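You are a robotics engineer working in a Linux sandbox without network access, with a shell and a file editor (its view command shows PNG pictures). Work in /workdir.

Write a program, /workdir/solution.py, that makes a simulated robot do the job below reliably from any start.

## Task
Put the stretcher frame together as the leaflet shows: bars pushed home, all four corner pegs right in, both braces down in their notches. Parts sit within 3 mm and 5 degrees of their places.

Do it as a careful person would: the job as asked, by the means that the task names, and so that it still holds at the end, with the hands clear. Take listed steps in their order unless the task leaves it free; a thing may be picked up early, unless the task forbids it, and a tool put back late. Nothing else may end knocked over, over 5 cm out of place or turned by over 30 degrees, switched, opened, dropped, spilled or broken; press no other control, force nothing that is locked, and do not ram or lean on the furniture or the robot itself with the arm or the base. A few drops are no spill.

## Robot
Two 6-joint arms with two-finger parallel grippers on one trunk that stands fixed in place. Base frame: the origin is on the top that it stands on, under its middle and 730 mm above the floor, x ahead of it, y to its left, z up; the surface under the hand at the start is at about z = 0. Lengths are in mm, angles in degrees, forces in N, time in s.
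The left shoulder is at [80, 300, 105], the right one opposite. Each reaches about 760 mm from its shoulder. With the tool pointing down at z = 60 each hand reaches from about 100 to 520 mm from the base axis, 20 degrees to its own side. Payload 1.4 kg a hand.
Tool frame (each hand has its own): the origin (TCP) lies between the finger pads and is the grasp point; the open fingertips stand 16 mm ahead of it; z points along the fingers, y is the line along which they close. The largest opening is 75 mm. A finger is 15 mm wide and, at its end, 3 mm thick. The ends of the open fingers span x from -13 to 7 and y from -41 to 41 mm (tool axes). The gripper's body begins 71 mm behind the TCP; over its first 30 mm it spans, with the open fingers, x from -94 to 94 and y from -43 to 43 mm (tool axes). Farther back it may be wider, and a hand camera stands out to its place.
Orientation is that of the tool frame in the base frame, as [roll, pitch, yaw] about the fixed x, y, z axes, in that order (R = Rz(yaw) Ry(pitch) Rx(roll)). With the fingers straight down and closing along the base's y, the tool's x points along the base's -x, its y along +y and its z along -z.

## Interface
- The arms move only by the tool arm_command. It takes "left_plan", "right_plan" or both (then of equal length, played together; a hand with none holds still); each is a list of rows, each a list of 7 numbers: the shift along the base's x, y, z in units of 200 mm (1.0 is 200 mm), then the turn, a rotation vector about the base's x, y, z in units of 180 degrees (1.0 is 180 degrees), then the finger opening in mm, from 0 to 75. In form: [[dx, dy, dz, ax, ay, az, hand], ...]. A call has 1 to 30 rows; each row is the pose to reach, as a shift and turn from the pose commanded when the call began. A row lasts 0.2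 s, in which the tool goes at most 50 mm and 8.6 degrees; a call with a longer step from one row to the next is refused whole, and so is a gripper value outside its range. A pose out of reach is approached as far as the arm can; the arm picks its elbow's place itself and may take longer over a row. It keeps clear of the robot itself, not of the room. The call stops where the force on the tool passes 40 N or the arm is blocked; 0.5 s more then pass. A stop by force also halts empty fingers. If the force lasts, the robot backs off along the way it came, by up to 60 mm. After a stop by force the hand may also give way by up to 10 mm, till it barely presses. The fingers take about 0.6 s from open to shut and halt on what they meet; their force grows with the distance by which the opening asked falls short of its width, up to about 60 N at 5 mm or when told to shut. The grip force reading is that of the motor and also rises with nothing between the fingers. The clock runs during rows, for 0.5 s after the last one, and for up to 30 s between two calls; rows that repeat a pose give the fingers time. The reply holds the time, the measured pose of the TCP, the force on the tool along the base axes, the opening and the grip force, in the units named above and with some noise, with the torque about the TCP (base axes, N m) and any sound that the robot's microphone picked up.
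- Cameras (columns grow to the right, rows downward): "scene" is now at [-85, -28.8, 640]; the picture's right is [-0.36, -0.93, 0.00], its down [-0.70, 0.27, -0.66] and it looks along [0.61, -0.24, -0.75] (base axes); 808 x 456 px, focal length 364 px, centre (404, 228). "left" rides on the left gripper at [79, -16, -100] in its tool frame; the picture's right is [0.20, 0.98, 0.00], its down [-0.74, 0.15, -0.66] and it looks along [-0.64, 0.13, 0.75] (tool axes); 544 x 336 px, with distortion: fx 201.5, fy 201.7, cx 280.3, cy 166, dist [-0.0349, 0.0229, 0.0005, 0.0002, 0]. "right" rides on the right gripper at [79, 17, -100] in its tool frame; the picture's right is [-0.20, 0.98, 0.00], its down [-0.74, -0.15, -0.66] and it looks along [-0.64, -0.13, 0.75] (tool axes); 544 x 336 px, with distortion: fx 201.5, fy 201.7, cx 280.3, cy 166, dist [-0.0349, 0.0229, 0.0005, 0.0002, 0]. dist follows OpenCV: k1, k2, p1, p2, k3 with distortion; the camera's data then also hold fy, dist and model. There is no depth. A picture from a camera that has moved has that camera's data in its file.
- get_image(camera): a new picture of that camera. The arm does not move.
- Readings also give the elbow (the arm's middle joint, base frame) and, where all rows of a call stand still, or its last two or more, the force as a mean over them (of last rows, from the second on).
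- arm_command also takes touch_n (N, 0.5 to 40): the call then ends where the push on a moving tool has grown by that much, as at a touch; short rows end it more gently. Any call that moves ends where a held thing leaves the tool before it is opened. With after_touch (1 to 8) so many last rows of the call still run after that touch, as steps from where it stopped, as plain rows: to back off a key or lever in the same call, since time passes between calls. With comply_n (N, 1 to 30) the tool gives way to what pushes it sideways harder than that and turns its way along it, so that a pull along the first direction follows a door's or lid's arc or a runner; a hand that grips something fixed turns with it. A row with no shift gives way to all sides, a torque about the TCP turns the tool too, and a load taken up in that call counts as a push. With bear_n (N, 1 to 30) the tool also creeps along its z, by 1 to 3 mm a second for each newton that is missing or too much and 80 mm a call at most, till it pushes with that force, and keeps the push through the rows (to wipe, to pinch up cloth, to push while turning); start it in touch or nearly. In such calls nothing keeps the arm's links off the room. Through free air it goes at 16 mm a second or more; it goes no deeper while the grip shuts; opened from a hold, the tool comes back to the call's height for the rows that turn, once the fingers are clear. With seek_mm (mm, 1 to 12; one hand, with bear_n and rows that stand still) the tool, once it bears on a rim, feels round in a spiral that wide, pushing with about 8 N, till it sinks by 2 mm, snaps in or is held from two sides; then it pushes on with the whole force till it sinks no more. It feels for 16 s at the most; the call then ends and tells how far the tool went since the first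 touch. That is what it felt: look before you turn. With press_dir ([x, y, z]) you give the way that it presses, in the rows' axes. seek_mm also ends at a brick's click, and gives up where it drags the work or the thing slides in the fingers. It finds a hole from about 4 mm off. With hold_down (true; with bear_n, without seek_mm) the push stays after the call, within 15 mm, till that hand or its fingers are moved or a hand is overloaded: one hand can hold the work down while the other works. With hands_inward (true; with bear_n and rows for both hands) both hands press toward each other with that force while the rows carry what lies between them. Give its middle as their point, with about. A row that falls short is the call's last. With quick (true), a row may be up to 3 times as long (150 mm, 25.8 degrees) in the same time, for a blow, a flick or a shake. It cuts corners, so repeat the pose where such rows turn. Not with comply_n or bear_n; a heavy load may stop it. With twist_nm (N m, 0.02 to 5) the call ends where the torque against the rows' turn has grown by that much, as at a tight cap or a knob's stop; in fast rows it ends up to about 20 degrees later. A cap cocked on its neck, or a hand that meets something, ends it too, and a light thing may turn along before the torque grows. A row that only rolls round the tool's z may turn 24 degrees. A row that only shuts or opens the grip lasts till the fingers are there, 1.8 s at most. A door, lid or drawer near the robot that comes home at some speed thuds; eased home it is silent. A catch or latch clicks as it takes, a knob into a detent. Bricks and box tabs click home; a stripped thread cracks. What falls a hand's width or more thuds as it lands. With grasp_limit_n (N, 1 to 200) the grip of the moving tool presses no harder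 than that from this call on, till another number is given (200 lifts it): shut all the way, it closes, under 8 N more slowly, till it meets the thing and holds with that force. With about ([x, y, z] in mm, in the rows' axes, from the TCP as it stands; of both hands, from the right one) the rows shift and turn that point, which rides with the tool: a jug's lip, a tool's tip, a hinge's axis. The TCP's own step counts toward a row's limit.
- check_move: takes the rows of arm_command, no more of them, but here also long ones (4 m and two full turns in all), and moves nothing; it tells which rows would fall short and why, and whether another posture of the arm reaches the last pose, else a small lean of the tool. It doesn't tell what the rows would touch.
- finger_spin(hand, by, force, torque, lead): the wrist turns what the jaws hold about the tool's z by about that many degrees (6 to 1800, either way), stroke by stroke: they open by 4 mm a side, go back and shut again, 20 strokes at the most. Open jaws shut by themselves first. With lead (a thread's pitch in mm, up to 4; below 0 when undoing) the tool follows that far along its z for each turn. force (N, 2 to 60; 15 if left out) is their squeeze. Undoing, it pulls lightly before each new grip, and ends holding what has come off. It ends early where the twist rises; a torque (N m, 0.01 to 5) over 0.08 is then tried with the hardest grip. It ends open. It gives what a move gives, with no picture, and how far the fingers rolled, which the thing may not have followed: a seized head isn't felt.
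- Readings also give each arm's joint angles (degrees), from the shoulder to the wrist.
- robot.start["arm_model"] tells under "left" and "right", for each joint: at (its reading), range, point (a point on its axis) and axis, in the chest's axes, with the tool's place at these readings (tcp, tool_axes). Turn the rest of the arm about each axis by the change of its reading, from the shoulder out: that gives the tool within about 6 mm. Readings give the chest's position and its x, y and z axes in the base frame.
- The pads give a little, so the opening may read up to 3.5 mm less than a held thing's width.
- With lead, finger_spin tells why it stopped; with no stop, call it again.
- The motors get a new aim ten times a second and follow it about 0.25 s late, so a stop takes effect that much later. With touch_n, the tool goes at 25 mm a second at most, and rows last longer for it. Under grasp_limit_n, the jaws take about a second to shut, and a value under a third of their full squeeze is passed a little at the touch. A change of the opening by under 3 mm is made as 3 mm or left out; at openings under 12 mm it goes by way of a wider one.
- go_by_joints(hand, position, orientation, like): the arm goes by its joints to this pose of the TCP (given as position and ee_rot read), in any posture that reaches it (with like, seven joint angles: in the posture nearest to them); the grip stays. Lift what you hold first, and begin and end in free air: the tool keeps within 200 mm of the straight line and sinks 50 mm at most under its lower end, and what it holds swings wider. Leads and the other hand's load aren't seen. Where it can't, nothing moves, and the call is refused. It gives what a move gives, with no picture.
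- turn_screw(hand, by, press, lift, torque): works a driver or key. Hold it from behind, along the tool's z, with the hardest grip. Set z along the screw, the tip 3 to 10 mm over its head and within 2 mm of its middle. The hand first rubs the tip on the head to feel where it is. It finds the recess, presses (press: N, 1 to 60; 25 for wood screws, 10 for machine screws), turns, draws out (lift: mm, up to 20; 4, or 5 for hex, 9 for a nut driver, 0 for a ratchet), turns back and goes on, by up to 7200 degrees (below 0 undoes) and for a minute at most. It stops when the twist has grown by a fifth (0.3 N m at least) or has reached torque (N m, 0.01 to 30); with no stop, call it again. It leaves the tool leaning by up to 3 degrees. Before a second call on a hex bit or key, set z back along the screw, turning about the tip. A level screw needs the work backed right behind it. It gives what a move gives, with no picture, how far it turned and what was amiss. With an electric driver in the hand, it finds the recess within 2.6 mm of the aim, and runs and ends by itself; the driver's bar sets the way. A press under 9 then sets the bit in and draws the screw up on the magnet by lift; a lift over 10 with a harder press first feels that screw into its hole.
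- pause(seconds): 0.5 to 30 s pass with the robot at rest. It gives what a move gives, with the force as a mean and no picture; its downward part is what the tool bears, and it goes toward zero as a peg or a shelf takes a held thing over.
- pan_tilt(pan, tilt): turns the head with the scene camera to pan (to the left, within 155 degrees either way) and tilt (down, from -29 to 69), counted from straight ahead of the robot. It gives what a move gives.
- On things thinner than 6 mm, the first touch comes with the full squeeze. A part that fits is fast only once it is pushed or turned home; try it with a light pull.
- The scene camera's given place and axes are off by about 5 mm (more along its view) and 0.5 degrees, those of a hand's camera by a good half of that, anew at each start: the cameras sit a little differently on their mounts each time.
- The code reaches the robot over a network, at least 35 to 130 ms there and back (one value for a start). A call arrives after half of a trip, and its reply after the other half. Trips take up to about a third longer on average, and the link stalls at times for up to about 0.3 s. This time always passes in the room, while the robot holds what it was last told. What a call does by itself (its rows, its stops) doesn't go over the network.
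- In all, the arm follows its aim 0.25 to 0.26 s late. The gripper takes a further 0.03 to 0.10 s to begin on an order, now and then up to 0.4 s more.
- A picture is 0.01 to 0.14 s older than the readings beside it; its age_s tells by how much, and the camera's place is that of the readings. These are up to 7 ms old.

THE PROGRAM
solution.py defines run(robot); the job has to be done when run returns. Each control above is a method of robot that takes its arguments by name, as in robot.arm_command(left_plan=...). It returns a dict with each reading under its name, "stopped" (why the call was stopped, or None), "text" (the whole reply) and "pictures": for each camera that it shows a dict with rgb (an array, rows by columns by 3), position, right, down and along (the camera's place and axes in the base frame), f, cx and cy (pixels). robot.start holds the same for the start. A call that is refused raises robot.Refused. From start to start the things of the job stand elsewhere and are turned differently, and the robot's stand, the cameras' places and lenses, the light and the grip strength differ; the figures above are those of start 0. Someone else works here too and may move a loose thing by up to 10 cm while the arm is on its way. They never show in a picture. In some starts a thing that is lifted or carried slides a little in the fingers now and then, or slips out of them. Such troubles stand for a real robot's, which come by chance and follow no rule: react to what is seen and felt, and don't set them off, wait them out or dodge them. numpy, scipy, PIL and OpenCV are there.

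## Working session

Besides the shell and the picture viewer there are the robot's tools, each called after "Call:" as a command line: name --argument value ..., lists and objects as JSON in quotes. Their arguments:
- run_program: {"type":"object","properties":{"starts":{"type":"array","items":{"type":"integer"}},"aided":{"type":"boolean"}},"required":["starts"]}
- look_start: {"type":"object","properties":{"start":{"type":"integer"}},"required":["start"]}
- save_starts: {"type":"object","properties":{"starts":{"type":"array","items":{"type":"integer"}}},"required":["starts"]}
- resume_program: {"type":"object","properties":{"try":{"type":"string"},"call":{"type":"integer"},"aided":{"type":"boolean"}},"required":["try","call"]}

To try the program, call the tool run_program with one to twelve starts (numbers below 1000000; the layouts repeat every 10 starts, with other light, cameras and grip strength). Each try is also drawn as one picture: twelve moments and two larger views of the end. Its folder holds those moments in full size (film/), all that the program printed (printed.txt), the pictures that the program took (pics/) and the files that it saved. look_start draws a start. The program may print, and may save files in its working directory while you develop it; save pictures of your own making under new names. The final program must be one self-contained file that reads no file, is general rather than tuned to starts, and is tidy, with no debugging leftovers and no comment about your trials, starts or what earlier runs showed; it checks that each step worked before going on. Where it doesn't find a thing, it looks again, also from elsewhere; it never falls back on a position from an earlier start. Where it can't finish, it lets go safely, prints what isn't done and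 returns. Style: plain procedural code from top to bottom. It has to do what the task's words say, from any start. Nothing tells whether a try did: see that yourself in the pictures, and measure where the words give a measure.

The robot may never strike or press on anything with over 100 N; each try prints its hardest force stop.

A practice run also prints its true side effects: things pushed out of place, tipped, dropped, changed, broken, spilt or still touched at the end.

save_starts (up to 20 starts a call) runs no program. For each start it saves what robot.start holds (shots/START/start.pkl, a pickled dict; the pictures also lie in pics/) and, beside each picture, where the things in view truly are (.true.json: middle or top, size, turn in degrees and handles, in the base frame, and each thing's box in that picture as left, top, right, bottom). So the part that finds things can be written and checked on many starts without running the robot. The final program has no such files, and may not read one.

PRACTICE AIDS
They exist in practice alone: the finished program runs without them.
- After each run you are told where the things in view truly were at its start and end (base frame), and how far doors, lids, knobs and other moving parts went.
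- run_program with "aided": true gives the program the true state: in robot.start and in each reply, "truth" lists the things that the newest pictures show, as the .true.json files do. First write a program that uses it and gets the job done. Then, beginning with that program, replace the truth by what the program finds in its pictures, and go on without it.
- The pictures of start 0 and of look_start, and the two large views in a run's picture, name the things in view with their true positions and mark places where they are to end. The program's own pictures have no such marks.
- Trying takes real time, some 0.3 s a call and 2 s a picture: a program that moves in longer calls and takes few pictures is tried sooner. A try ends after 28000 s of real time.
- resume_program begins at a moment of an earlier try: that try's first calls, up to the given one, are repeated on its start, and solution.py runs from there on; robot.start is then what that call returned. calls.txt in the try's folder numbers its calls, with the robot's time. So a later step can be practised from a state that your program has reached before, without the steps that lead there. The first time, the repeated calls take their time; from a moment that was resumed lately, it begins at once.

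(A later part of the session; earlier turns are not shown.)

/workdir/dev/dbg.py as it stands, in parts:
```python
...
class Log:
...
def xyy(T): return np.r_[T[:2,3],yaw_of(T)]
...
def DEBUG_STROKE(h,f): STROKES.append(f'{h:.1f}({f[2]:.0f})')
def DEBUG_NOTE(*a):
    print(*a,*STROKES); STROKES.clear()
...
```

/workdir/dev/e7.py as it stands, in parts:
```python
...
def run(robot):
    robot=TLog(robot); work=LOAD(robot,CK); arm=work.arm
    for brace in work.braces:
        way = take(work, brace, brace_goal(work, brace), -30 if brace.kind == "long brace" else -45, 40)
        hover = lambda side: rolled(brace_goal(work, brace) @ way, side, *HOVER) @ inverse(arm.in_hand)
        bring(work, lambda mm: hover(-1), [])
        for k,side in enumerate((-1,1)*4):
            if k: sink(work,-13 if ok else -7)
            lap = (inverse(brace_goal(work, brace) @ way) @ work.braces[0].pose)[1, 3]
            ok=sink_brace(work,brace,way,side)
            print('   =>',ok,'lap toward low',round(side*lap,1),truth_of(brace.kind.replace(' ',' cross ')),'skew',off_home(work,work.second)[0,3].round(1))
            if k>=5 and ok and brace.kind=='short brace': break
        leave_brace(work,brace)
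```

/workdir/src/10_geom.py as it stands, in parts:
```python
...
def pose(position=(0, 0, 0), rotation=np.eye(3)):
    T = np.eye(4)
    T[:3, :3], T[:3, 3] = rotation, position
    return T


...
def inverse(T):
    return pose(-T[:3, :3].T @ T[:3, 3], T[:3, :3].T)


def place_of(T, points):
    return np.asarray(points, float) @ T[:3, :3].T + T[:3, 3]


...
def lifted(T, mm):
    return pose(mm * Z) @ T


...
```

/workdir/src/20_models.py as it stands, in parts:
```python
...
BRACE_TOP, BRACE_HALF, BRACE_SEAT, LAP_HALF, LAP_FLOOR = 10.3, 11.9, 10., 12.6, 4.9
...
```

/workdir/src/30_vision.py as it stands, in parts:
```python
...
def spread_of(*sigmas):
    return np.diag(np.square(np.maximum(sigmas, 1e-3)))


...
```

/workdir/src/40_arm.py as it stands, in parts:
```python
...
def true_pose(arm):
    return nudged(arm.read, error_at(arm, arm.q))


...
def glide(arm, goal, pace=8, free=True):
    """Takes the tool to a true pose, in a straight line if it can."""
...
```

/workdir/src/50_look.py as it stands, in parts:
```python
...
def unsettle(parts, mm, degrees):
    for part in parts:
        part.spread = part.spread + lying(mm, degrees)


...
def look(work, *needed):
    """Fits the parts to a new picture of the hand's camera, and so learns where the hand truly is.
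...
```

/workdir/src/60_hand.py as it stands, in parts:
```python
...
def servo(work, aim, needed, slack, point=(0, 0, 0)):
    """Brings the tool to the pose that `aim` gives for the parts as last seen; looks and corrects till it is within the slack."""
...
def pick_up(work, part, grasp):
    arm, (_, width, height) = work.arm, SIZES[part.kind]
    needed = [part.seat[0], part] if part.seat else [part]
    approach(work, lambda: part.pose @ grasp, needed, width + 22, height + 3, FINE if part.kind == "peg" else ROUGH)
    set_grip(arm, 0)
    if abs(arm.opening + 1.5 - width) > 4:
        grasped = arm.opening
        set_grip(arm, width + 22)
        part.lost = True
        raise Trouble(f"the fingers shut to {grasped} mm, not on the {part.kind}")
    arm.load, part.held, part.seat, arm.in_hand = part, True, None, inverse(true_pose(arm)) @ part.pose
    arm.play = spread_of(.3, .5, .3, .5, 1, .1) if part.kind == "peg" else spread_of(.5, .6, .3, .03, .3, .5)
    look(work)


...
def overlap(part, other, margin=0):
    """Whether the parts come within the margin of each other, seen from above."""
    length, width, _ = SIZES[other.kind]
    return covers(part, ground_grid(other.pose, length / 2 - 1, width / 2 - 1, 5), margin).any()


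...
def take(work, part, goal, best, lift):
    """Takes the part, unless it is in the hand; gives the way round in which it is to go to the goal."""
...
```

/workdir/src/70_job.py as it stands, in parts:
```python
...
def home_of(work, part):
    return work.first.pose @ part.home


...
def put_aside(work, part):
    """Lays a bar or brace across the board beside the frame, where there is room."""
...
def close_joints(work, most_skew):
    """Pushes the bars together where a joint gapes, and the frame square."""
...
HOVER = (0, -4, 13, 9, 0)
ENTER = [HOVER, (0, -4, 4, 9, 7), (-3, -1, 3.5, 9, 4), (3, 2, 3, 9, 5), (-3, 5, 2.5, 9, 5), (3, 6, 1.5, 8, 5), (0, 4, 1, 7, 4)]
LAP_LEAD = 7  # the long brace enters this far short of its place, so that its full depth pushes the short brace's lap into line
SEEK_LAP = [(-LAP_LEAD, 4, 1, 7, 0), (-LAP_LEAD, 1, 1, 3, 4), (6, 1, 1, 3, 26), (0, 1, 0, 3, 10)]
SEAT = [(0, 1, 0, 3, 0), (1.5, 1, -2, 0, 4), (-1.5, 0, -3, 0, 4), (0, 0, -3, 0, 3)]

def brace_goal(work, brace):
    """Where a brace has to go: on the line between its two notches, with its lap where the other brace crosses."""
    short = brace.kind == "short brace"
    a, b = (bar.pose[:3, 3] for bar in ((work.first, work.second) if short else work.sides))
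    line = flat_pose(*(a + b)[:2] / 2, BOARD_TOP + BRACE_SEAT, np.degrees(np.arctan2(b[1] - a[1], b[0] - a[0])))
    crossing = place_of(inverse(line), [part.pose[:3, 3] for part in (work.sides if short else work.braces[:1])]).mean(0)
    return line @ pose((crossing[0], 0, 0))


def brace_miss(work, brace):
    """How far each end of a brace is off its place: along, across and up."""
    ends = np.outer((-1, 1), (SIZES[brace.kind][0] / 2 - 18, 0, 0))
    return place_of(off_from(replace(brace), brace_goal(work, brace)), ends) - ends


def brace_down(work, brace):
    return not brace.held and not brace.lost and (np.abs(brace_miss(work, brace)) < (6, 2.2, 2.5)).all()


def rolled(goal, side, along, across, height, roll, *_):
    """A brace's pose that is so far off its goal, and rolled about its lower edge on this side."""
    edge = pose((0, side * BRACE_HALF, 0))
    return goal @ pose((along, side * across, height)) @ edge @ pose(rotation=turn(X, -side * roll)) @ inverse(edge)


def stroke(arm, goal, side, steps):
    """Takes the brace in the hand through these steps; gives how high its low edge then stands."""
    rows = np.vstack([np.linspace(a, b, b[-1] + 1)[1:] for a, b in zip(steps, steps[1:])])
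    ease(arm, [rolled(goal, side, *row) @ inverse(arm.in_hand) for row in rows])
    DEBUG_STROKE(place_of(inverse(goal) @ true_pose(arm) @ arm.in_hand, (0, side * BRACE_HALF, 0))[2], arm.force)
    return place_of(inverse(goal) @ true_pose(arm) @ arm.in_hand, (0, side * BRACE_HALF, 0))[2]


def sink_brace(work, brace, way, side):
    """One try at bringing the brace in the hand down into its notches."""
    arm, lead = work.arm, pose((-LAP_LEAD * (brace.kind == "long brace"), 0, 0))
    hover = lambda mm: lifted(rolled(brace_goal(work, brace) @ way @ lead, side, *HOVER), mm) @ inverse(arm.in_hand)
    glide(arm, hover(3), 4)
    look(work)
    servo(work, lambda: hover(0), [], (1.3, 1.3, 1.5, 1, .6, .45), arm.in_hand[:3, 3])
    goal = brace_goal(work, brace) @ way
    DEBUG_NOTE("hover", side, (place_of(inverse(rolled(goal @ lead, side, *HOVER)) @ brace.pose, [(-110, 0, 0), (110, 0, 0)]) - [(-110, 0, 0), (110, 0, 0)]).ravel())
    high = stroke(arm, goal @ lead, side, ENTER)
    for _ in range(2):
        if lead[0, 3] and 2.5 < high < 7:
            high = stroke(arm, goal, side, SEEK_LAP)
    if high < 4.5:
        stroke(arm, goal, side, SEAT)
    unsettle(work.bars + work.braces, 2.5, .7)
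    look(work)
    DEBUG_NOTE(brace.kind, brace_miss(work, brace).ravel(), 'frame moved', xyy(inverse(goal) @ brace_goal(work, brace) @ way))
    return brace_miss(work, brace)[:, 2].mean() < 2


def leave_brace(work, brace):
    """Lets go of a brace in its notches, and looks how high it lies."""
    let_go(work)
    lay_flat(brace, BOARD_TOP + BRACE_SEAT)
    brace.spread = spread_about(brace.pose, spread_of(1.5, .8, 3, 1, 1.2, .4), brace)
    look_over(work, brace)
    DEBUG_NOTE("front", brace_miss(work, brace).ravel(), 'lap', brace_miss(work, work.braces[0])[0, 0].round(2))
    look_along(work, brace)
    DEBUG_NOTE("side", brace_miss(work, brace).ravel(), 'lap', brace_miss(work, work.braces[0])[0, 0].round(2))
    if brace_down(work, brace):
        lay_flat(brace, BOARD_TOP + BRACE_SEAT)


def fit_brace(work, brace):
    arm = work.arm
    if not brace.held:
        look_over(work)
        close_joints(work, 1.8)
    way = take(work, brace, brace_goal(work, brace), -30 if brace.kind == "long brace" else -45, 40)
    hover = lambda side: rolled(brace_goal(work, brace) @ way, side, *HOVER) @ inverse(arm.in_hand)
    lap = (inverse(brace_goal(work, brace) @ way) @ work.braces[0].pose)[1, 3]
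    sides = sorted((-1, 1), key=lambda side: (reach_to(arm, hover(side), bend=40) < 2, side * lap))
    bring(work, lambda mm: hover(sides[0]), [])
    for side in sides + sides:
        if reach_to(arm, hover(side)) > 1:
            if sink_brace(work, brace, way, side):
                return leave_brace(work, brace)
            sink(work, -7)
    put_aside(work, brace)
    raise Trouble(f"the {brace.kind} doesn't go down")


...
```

```bash
cd /workdir && cat runs/022_start31/printed.txt | cut -c1-200
```

```text
[460] hover -1 [-0.2 -0.4 -0.3 -0.2 -0.1 -0.1]
[464] short brace [ 2.3  0.3 -0.5  2.3 -0.2  0.9] frame moved [-0.1 -0.6  0.2] 4.3(3) -0.3(0)
[464]    => True lap toward low -3.1 [([356.0, -318.0, 28.0], 179.0, 0, [22.0, 33.0])] skew -0.5
[469] hover 1 [-0.7  0.4 -0.3 -0.7 -0.4 -1.3]
[473] short brace [ 1.3 -0.3 -0.4  1.3  0.4  1.3] frame moved [-0.   0.  -0.3] 4.1(2) 0.4(1)
[473]    => True lap toward low 0.0 [([356.0, -317.0, 28.0], 178.0, 0, [22.0, 34.0])] skew 0.5
[478] hover -1 [-1.5  0.4 -0.6 -1.5  0.7 -0.8]
[482] short brace [ 1.3  0.2 -0.5  1.3 -0.1  0.8] frame moved [-0.2 -0.6  0.1] 3.6(2) -0.0(1)
[482]    => True lap toward low -0.0 [([356.0, -319.0, 28.0], 178.0, 0, [22.0, 34.0])] skew -0.5
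[487] hover 1 [0.  0.3 1.3 0.  0.1 0.8]
[490] short brace [ 1.2 -0.6  4.5  1.2  0.5  7.3] frame moved [ 0.2  0.1 -0.1] 5.0(3)
[490]    => False lap toward low 0.1 [([357.0, -317.0, 33.0], 179.0, 8, [25.0, 41.0])] skew -0.4
[495] hover -1 [-0.6 -0.7 -0.6 -0.6 -0.2 -0.1]
[499] short brace [-0.2  0.2 -0.7 -0.2  0.2  1.3] frame moved [ 0.  -0.5  0. ] 3.3(2) -0.4(1)
[499]    => True lap toward low 0.1 [([357.0, -319.0, 28.0], 178.0, 0, [22.0, 34.0])] skew -0.4
[504] hover 1 [-1.4  0.3 -0.1 -1.4 -0.3  0.5]
[508] short brace [-0.1 -0.5 -0.7 -0.1  0.9  1.2] frame moved [ 0.1  0.  -0.4] 3.7(2) -0.0(1)
[508]    => True lap toward low 0.2 [([357.0, -317.0, 28.0], 178.0, 0, [22.0, 34.0])] skew 1.1
[515] frame A [ 256.8 -318.2  -92.1] S0 [-0.19, 0.4, -0.18] S1 [-1.05, -0.83, 0.14] B [1.04, -0.62, -0.23] sb [-0.03, -0.45, 0.05]
[515] front [ 0.5 -0.5  0.2  0.5  0.7 -1.1] lap 0.52
[517] frame A [ 257.4 -318.4  -92.3] S0 [-1.18, 0.72, 0.1] S1 [-1.0, -0.19, 0.3] B [0.06, -0.23, 0.06] sb [-0.65, 0.03, 0.07]
[517] side [ 0.4 -0.1 -1.2  0.4  0.2  0. ] lap 0.36
[541] hover -1 [-1.1 -0.6 -1.  -1.1  0.3 -0.1]
[547] long brace [ 2.   0.6 -1.1  2.   2.3 -2. ] frame moved [-0.  -0.4  0. ] 3.4(3) -2.2(3) -1.5(1)
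[547]    => True lap toward low 0.7 [([357.0, -315.0, 28.0], 88.0, 1, [22.0, 33.0])] skew -0.0
[553] hover 1 [-1.5 -0.6  0.1 -1.5 -0.5 -0. ]
[561] long brace [-0.9 -1.   4.3 -0.9  2.1  2.8] frame moved [ 0.3 -0.7 -0.3] 2.9(-1) 2.7(7) 2.7(7) 2.2(3)
[561]    => False lap toward low -2.3 [([357.0, -312.0, 33.0], 88.0, 0, [27.0, 39.0])] skew -1.1
[568] hover -1 [-0.6 -1.1 -0.7 -0.7 -0.6  2. ]
[574] long brace [ 2.  -0.4 -1.9  2.   1.3 -2. ] frame moved [ 0.8 -0.4 -0.2] 4.0(4) -2.1(3) -1.2(2)
[574]    => True lap toward low 0.9 [([358.0, -312.0, 28.0], 88.0, 0, [22.0, 33.0])] skew -0.4
[582] hover 1 [ 1.   0.1 -0.9  1.   0.8  0.7]
[590] long brace [ 2.2 -2.4 -2.7  2.2  0.6 -1.8] frame moved [ 0.9 -0.3 -0.1] 2.7(-1) 2.5(7) -1.4(3) -2.7(1)
[590]    => True lap toward low -1.1 [([357.0, -311.0, 28.0], 87.0, 0, [22.0, 33.0])] skew -0.6
[605] hover -1 [-1.2 -1.7  0.6 -1.2 -0.8  0.1]
[611] long brace [ 2.1 -2.2 -1.7  2.1  0.4 -2.9] frame moved [ 0.3 -0.8 -0.3] 3.6(3) -2.5(4) -1.9(0)
[611]    => True lap toward low -0.5 [([358.0, -307.0, 28.0], 87.0, 0, [22.0, 33.0])] skew -0.3
[618] hover 1 [-1.   0.4 -0.  -1.  -0.7  0.6]
[622] long brace [ 6.7 -0.9  1.3  6.7  0.9  4.9] frame moved [1.3 0.1 0.1] 2.2(-1) 2.5(4)
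[622]    => False lap toward low -0.2 [([358.0, -310.0, 33.0], 87.0, 1, [26.0, 40.0])] skew -1.6
[634] hover -1 [-0.7 -0.3  1.6 -0.7 -0.5  0.9]
[640] long brace [ 2.2 -1.5 -2.   2.2  0.4 -2.9] frame moved [ 0.3 -0.4 -0.2] 3.5(3) -2.1(4) -1.9(2)
[640]    => True lap toward low 0.2 [([359.0, -303.0, 28.0], 87.0, 0, [22.0, 33.0])] skew -1.1
[646] hover 1 [-2.1 -0.2  0.3 -2.1 -0.1 -1.3]
[652] long brace [ 1.1 -0.8  3.2  1.1 -0.1  2.1] frame moved [0.6 0.3 0.1] 2.6(-0) 2.3(6) 2.2(3)
[652]    => False lap toward low -0.3 [([358.0, -301.0, 33.0], 86.0, 0, [27.0, 38.0])] skew -2.0
[659] frame A [ 259.3 -308.6  -93.1] S0 [-0.45, 0.81, 0.02] S1 [-0.5, -0.05, 0.17] B [-0.81, -0.32, -0.44] sb [-0.73, -0.21, 0.08] lb [-0.83, 0.59, -0.03]
[659] front [-1.   1.   0.5 -1.1  0.9  8.1] lap -0.34
[661] frame A [ 259.  -308.6  -93.1] S0 [-0.17, 0.78, 0.08] S1 [-0.06, -0.15, 0.04] B [-0.54, 0.54, -0.23] sb [0.12, 0.25, 0.16] lb [-1.81, 0.75, -0.17]
[661] side [-1.5  1.2 -0.3 -1.7  0.2  8.9] lap 0.15
```

```bash
cd /workdir && python3 - <<'EOF'
p='src/70_job.py'; s=open(p).read()
a=s.index('SEEK_LAP = '); b=s.index('def brace_goal')
s=s[:a]+'\n\n'+s[b:]
a=s.index('def sink_brace'); b=s.index('def leave_brace')
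s=s[:a]+'''def seek_lap(arm, goal, side):
    """Slides the long brace to and fro on the short one till its lap drops; gives where along it did, or None."""
    step = (-LAP_LEAD, 1, -1, 2, 5)
    rest = stroke(arm, goal, side, [np.subtract(ENTER[-1], (LAP_LEAD, 0, 0, 0, 0)), step])
    for along in (-4, -1, 2, 5, 8, 11, 5, 1, -2, -5, -8):
        step, before = (along, .5, rest - 4, 2, 4), step
        if stroke(arm, goal, side, [before, step]) < rest - 1.4:
            return (inverse(goal) @ true_pose(arm) @ arm.in_hand)[0, 3]
    return None


def sink_brace(work, brace, way, side):
    """One try at bringing the brace in the hand down into its notches."""
    arm, lead = work.arm, pose((-LAP_LEAD * (brace.kind == "long brace"), 0, 0))
    hover = lambda mm: lifted(rolled(brace_goal(work, brace) @ way @ lead, side, *HOVER), mm) @ inverse(arm.in_hand)
    glide(arm, hover(3), 4)
    look(work)
    servo(work, lambda: hover(0), [], (1.3, 1.3, 1.5, 1, .6, .45), arm.in_hand[:3, 3])
    goal = brace_goal(work, brace) @ way
    DEBUG_NOTE("hover", side, (place_of(inverse(rolled(goal @ lead, side, *HOVER)) @ brace.pose, [(-110, 0, 0), (110, 0, 0)]) - [(-110, 0, 0), (110, 0, 0)]).ravel())
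    stroke(arm, goal @ lead, side, ENTER)
    along = seek_lap(arm, goal, side) if lead[0, 3] else 0
    if along is not None:
        stroke(arm, goal @ pose((along, 0, 0)), side, SEAT)
    unsettle(work.bars + work.braces, 2.5, .7)
    look(work)
    DEBUG_NOTE(brace.kind, along, brace_miss(work, brace).ravel(), 'frame moved', xyy(inverse(goal) @ brace_goal(work, brace) @ way))
    return brace_miss(work, brace)[:, 2].mean() < (1.5 if along is None else 3.5)


'''+s[b:]
s=s.replace("LAP_LEAD = 7 ","SEAT = [(0, 2, 1, 4, 0), (1.5, 1.5, -2, 1, 5), (-1.5, 0, -3.5, 0, 5), (0, 0, -3.5, 0, 3)]\nLAP_LEAD = 7 ")
s=s.replace("-30 if brace.kind","-32 if brace.kind")
s=s.replace("    DEBUG_STROKE(place_of(inverse(goal) @ true_pose(arm) @ arm.in_hand, (0, side * BRACE_HALF, 0))[2], arm.force)","    DEBUG_STROKE(place_of(inverse(goal) @ true_pose(arm) @ arm.in_hand, (0, side * BRACE_HALF, 0))[2], (0, 0, (inverse(goal) @ true_pose(arm) @ arm.in_hand)[0, 3]))")
open(p,'w').write(s)
p='src/60_hand.py'; s=open(p).read()
s=s.replace("spread_of(.5, .6, .3, .03, .3, .5)","spread_of(.4, .6, .1, .03, .3, .5)")
open(p,'w').write(s)
EOF
sed -i 's/-30 if/-32 if/; s/if k>=5 and ok/if k>=1 and ok/' dev/e7.py
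./mkr e7 019_start31 430; echo ok
```

```text
ok
```

Call:
resume_program --try "019_start31" --call 430 --aided true

```text
start 31: the program crashed; ended at 1177 s after 224 calls; force stops 0; side effects: none; picture: runs/023_start31/film.png
truly, at the start (base frame, mm): long stretcher bar middle [251.0, -314.0, 23.0], turned 89.0 degrees; long stretcher bar middle [369.0, -691.0, 23.0], turned 180.0 degrees; short stretcher bar middle [382.0, -542.0, 23.0], turned 87.0 degrees; short stretcher bar middle [371.0, -91.0, 23.0], turned 91.0 degrees; short cross brace middle [371.0, -616.0, 18.0], turned 179.0 degrees; long cross brace middle [382.0, -16.0, 18.0], turned 179.0 degrees; corner peg middle [469.0, 67.0, 32.0], turned 89.0 degrees; corner peg middle [419.0, 68.0, 32.0], turned 89.0 degrees; corner peg middle [369.0, 69.0, 32.0], turned 89.0 degrees; corner peg middle [319.0, 70.0, 32.0], turned 89.0 degrees; work board middle [376.0, -316.0, 6.0], turned 89.0 degrees; peg holder middle [394.0, 68.0, 24.0], turned 89.0 degrees
truly, at the end (base frame, mm): long stretcher bar middle [251.0, -271.0, 23.0], turned 87.0 degrees; long stretcher bar middle [456.0, -281.0, 23.0], turned 87.0 degrees; short stretcher bar middle [348.0, -409.0, 23.0], turned 87.0 degrees; short stretcher bar middle [361.0, -144.0, 23.0], turned 87.0 degrees; short cross brace middle [355.0, -276.0, 28.0], turned 177.0 degrees; long cross brace middle [356.0, -275.0, 34.0], turned 86.0 degrees; corner peg middle [449.0, -413.0, 30.0], turned 12.0 degrees; corner peg middle [462.0, -149.0, 30.0], turned 58.0 degrees; corner peg middle [246.0, -403.0, 30.0], turned 12.0 degrees; corner peg middle [258.0, -139.0, 30.0], turned 72.0 degrees; work board middle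 [376.0, -316.0, 6.0], turned 89.0 degrees; peg holder middle [396.0, 71.0, 24.0], turned 90.0 degrees
 4.601214510593479 [ 1.6 -1.  -1.3  1.6  0.6 -0.5] frame moved [ 2.1 -0.3 -0.1] 3.9(0) 4.2(-5) 4.0(-4) 3.6(-3) 3.7(-1) 3.7(-0) -0.5(5) -0.6(2)
[547]    => True lap toward low -0.3 [([353.0, -297.0, 28.0], 88.0, 1, [22.0, 33.0])] skew -2.1
[554] hover 1 [-2.4  0.4  1.1 -2.4  0.2 -1. ]
[565] long brace 6.825317814250035 [ 2.1 -0.9 -1.4  2.   0.5 -0.9] frame moved [ 0.7 -0.2 -0.1] 3.6(-2) 3.5(-7) 3.7(-6) 3.6(-4) 3.8(-3) 4.0(-2) 4.0(-0) -0.3(7) -1.6(2)
[565]    => True lap toward low -0.1 [([353.0, -291.0, 28.0], 87.0, 0, [22.0, 33.0])] skew -0.4
[573] hover -1 [-2.4 -0.3 -2.7 -2.4  0.4 -0.9]
[585] long brace 3.5455899896178096 [ 2.6 -1.  -1.5  2.6  1.2 -0.2] frame moved [ 1.1 -0.1 -0.1] 4.3(-1) 4.1(-6) 4.4(-5) 3.5(-4) 3.7(-2) 3.8(-1) 4.0(1) 3.9(2) -1.3(4) -0.6(1)
[585]    => True lap toward low -0.5 [([354.0, -290.0, 28.0], 88.0, 1, [22.0, 33.0])] skew -0.9
[597] hover 1 [-1.8  0.3  0.2 -1.8  1.3  0.6]
[608] long brace 5.9701462873046225 [ 2.6 -2.1 -1.7  2.6  0.5 -0.3] frame moved [ 2.1 -0.3 -0.1] 4.1(-2) 3.8(-7) 4.2(-6) 4.0(-4) 4.3(-3) 4.0(-2) 4.1(0) -0.1(6) -1.1(1)
[608]    => True lap toward low 0.0 [([353.0, -283.0, 28.0], 87.0, 0, [22.0, 33.0])] skew -1.2
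[618] hover -1 [-2.9 -1.1 -0.6 -2.9 -0.2 -0.2]
[630] long brace 4.980176140843671 [ 2.6 -1.  -1.   2.6  0.5 -1.1] frame moved [ 2.3 -0.2 -0.1] 4.7(-1) 4.2(-7) 4.4(-6) 3.8(-4) 3.9(-3) 3.8(-2) 4.0(0) 4.2(2) -1.4(5) -0.6(1)
[630]    => True lap toward low -1.1 [([354.0, -279.0, 28.0], 87.0, 1, [22.0, 33.0])] skew -2.9
[639] hover 1 [-1.7 -0.7 -0.4 -1.7 -0.1  0.5]
[649] long brace 4.494750584661471 [2.  2.2 7.7 2.  0.7 3. ] frame moved [2.5 0.1 0. ] 5.8(-1) 8.0(-7) 8.8(-5) 8.1(-5) 8.2(-4) 8.3(1) 6.4(4) 5.1(2)
[649]    => False lap toward low 0.6 [([356.0, -275.0, 34.0], 86.0, 3, [22.0, 45.0])] skew -1.2
Traceback (most recent call last):
  File "solution.py", line 1768, in run
    leave_brace(work,brace)
    ~~~~~~~~~~~^^^^^^^^^^^^
  File "solution.py", line 1509, in leave_brace
    look_over(work, brace)
    ~~~~~~~~~^^^^^^^^^^^^^
  File "solution.py", line 1227, in look_over
    look(work, work.first, *needed)
    ~~~~^^^^^^^^^^^^^^^^^^^^^^^^^^^
  File "solution.py", line 870, in look
    raise Trouble(f"the {part.kind} isn't where it was")
<run_path>.Trouble: the long bar isn't where it was
```

```bash
cd /workdir && cat runs/023_start31/printed.txt | cut -c1-250
```

```text
[456] hover -1 [-0.6  0.3 -0.5 -0.6 -0.3 -1.6]
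[460] short brace 0 [ 0.2 -0.  -0.3  0.2 -0.2  0.3] frame moved [ 0.  -0.4  0.1] 5.2(1) -0.3(-1)
[460]    => True lap toward low -1.8 [([353.0, -317.0, 28.0], 179.0, 0, [22.0, 33.0])] skew -0.2
[464] hover 1 [-0.2  0.2  0.8 -0.2  0.3  0.4]
[468] short brace 0 [-0.8 -0.3 -0.1 -0.8  0.4 -0.2] frame moved [-0.4  0.3 -0.1] 4.4(2) -0.7(-1)
[468]    => True lap toward low -0.1 [([352.0, -315.0, 28.0], 179.0, 0, [22.0, 33.0])] skew -0.2
[475] frame A [ 256.7 -318.7  -91.3] S0 [-0.1, 0.16, -0.2] S1 [-0.65, -0.89, 0.09] B [0.17, -0.44, -0.21] sb [-0.94, -0.02, 0.06]
[475] front [-0.6 -0.1 -0.1 -0.6  0.3 -0.5] lap -0.62
[477] frame A [ 256.3 -318.8  -91.2] S0 [0.35, 0.07, -0.12] S1 [-0.36, -0.7, 0.05] B [0.18, 0.34, -0.28] sb [-0.69, 0.01, 0.01]
[477] side [-0.7 -0.   0.3 -0.7  0.2 -0.5] lap -0.74
[498] hover -1 [-0.2 -1.8 -0.4 -0.3 -0.2 -0.5]
[509] long brace 6.125100220118046 [ 1.6  0.1 -1.4  1.6  1.5 -0.4] frame moved [2.3 0.  0. ] 4.4(-1) 4.4(-7) 4.3(-7) 3.8(-4) 4.0(-3) 3.8(-2) 4.0(-1) -0.1(6) -0.8(2)
[509]    => True lap toward low -1.0 [([354.0, -307.0, 28.0], 88.0, 1, [22.0, 33.0])] skew -1.3
[515] hover 1 [-1.7 -0.2  0.1 -1.7  0.4  0.9]
[526] long brace 5.957319531652523 [ 1.9 -0.9 -2.2  1.8  0.9  0.6] frame moved [ 2.3 -0.2 -0.1] 4.0(-2) 3.8(-6) 4.0(-6) 4.0(-5) 3.9(-3) 4.1(-2) 4.2(-1) 0.1(6) -1.6(2)
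[526]    => True lap toward low -0.6 [([353.0, -301.0, 28.0], 88.0, 0, [22.0, 33.0])] skew -1.1
[537] hover -1 [-2.2 -0.5 -0.6 -2.2 -0.  -0.9]
[547] long brace 4.601214510593479 [ 1.6 -1.  -1.3  1.6  0.6 -0.5] frame moved [ 2.1 -0.3 -0.1] 3.9(0) 4.2(-5) 4.0(-4) 3.6(-3) 3.7(-1) 3.7(-0) -0.5(5) -0.6(2)
[547]    => True lap toward low -0.3 [([353.0, -297.0, 28.0], 88.0, 1, [22.0, 33.0])] skew -2.1
[554] hover 1 [-2.4  0.4  1.1 -2.4  0.2 -1. ]
[565] long brace 6.825317814250035 [ 2.1 -0.9 -1.4  2.   0.5 -0.9] frame moved [ 0.7 -0.2 -0.1] 3.6(-2) 3.5(-7) 3.7(-6) 3.6(-4) 3.8(-3) 4.0(-2) 4.0(-0) -0.3(7) -1.6(2)
[565]    => True lap toward low -0.1 [([353.0, -291.0, 28.0], 87.0, 0, [22.0, 33.0])] skew -0.4
[573] hover -1 [-2.4 -0.3 -2.7 -2.4  0.4 -0.9]
[585] long brace 3.5455899896178096 [ 2.6 -1.  -1.5  2.6  1.2 -0.2] frame moved [ 1.1 -0.1 -0.1] 4.3(-1) 4.1(-6) 4.4(-5) 3.5(-4) 3.7(-2) 3.8(-1) 4.0(1) 3.9(2) -1.3(4) -0.6(1)
[585]    => True lap toward low -0.5 [([354.0, -290.0, 28.0], 88.0, 1, [22.0, 33.0])] skew -0.9
[597] hover 1 [-1.8  0.3  0.2 -1.8  1.3  0.6]
[608] long brace 5.9701462873046225 [ 2.6 -2.1 -1.7  2.6  0.5 -0.3] frame moved [ 2.1 -0.3 -0.1] 4.1(-2) 3.8(-7) 4.2(-6) 4.0(-4) 4.3(-3) 4.0(-2) 4.1(0) -0.1(6) -1.1(1)
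[608]    => True lap toward low 0.0 [([353.0, -283.0, 28.0], 87.0, 0, [22.0, 33.0])] skew -1.2
[618] hover -1 [-2.9 -1.1 -0.6 -2.9 -0.2 -0.2]
[630] long brace 4.980176140843671 [ 2.6 -1.  -1.   2.6  0.5 -1.1] frame moved [ 2.3 -0.2 -0.1] 4.7(-1) 4.2(-7) 4.4(-6) 3.8(-4) 3.9(-3) 3.8(-2) 4.0(0) 4.2(2) -1.4(5) -0.6(1)
[630]    => True lap toward low -1.1 [([354.0, -279.0, 28.0], 87.0, 1, [22.0, 33.0])] skew -2.9
[639] hover 1 [-1.7 -0.7 -0.4 -1.7 -0.1  0.5]
[649] long brace 4.494750584661471 [2.  2.2 7.7 2.  0.7 3. ] frame moved [2.5 0.1 0. ] 5.8(-1) 8.0(-7) 8.8(-5) 8.1(-5) 8.2(-4) 8.3(1) 6.4(4) 5.1(2)
[649]    => False lap toward low 0.6 [([356.0, -275.0, 34.0], 86.0, 3, [22.0, 45.0])] skew -1.2
Traceback (most recent call last):
  File "solution.py", line 1768, in run
    leave_brace(work,brace)
    ~~~~~~~~~~~^^^^^^^^^^^^
  File "solution.py", line 1509, in leave_brace
    look_over(work, brace)
    ~~~~~~~~~^^^^^^^^^^^^^
  File "solution.py", line 1227, in look_over
    look(work, work.first, *needed)
    ~~~~^^^^^^^^^^^^^^^^^^^^^^^^^^^
  File "solution.py", line 870, in look
    raise Trouble(f"the {part.kind} isn't where it was")
<run_path>.Trouble: the long bar isn't where it was
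```

```bash
cd /workdir && python3 - <<'EOF'
p='src/70_job.py'; s=open(p).read()
a=s.index('def seek_lap'); b=s.index('def sink_brace')
s=s[:a]+'''def seek_lap(arm, goal, side):
    """Slides the long brace to and fro on the short one; tells whether its lap has dropped over it."""
    step = (-LAP_LEAD, 1, -1, 2, 5)
    rest = stroke(arm, goal, side, [np.subtract(ENTER[-1], (LAP_LEAD, 0, 0, 0, 0)), step])
    for along in (-3, 0, 3, 6, 9, 12, 3, -1, -4, -7, -10) if rest < 7.5 else ():
        step, before = (along, .5, rest - 3.3, 2, 4), step
        if stroke(arm, goal, side, [before, step]) < rest - 1.4:
            return True
    return False


'''+s[b:]
a=s.index("    along = seek_lap(arm"); b=s.index('def leave_brace')
s=s[:a]+'''    entered = brace.kind == "short brace" or seek_lap(arm, goal, side)
    if entered:
        dragged = lambda: pose((true_pose(arm) @ arm.in_hand - goal)[:3, 3] * (1, 1, 0))
        stroke(arm, dragged() @ goal if lead[0, 3] else goal, side, SEAT)
        for part in work.bars + work.braces[:work.braces.index(brace)]:
            part.pose = dragged() @ part.pose
    unsettle(work.bars + work.braces, 2.5, .7)
    look(work)
    DEBUG_NOTE(brace.kind, entered, brace_miss(work, brace).ravel(), 'frame moved', xyy(inverse(goal) @ brace_goal(work, brace) @ way))
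    return brace_miss(work, brace)[:, 2].mean() < (3 if entered else 1.5)


'''+s[b:]
s=s.replace("""    return not brace.held and not brace.lost and (np.abs(brace_miss(work, brace)) < (6, 2.2, 2.5)).all()""",
"""    slack = (2.5 if brace.kind == "short brace" else 6, 2.2, 2.5)
    return not brace.held and not brace.lost and (np.abs(brace_miss(work, brace)) < slack).all()""")
s=s.replace("""        close_joints(work, 1.8)
    way = take(""","""        close_joints(work, 1.8)
        if brace.kind == "short brace" and overlap(work.braces[1], replace(brace, pose=home_of(work, brace))):
            put_aside(work, work.braces[1])
    way = take(""")
open(p,'w').write(s)
EOF
cat > dev/e4.py <<'EOF'

_run=run
class Capped(Log):
    def __getattr__(s,name):
        call=Log.__getattr__(s,name)
        def c(**kw):
            r=call(**kw)
            if r.get('time',0)>2300: raise SystemExit('time cap')
            return r
        return c
def run(robot):
    robot=Capped(robot); _run(robot); robot.get_image(camera='scene')
EOF
./mk e4
```

```text
(no output)
```

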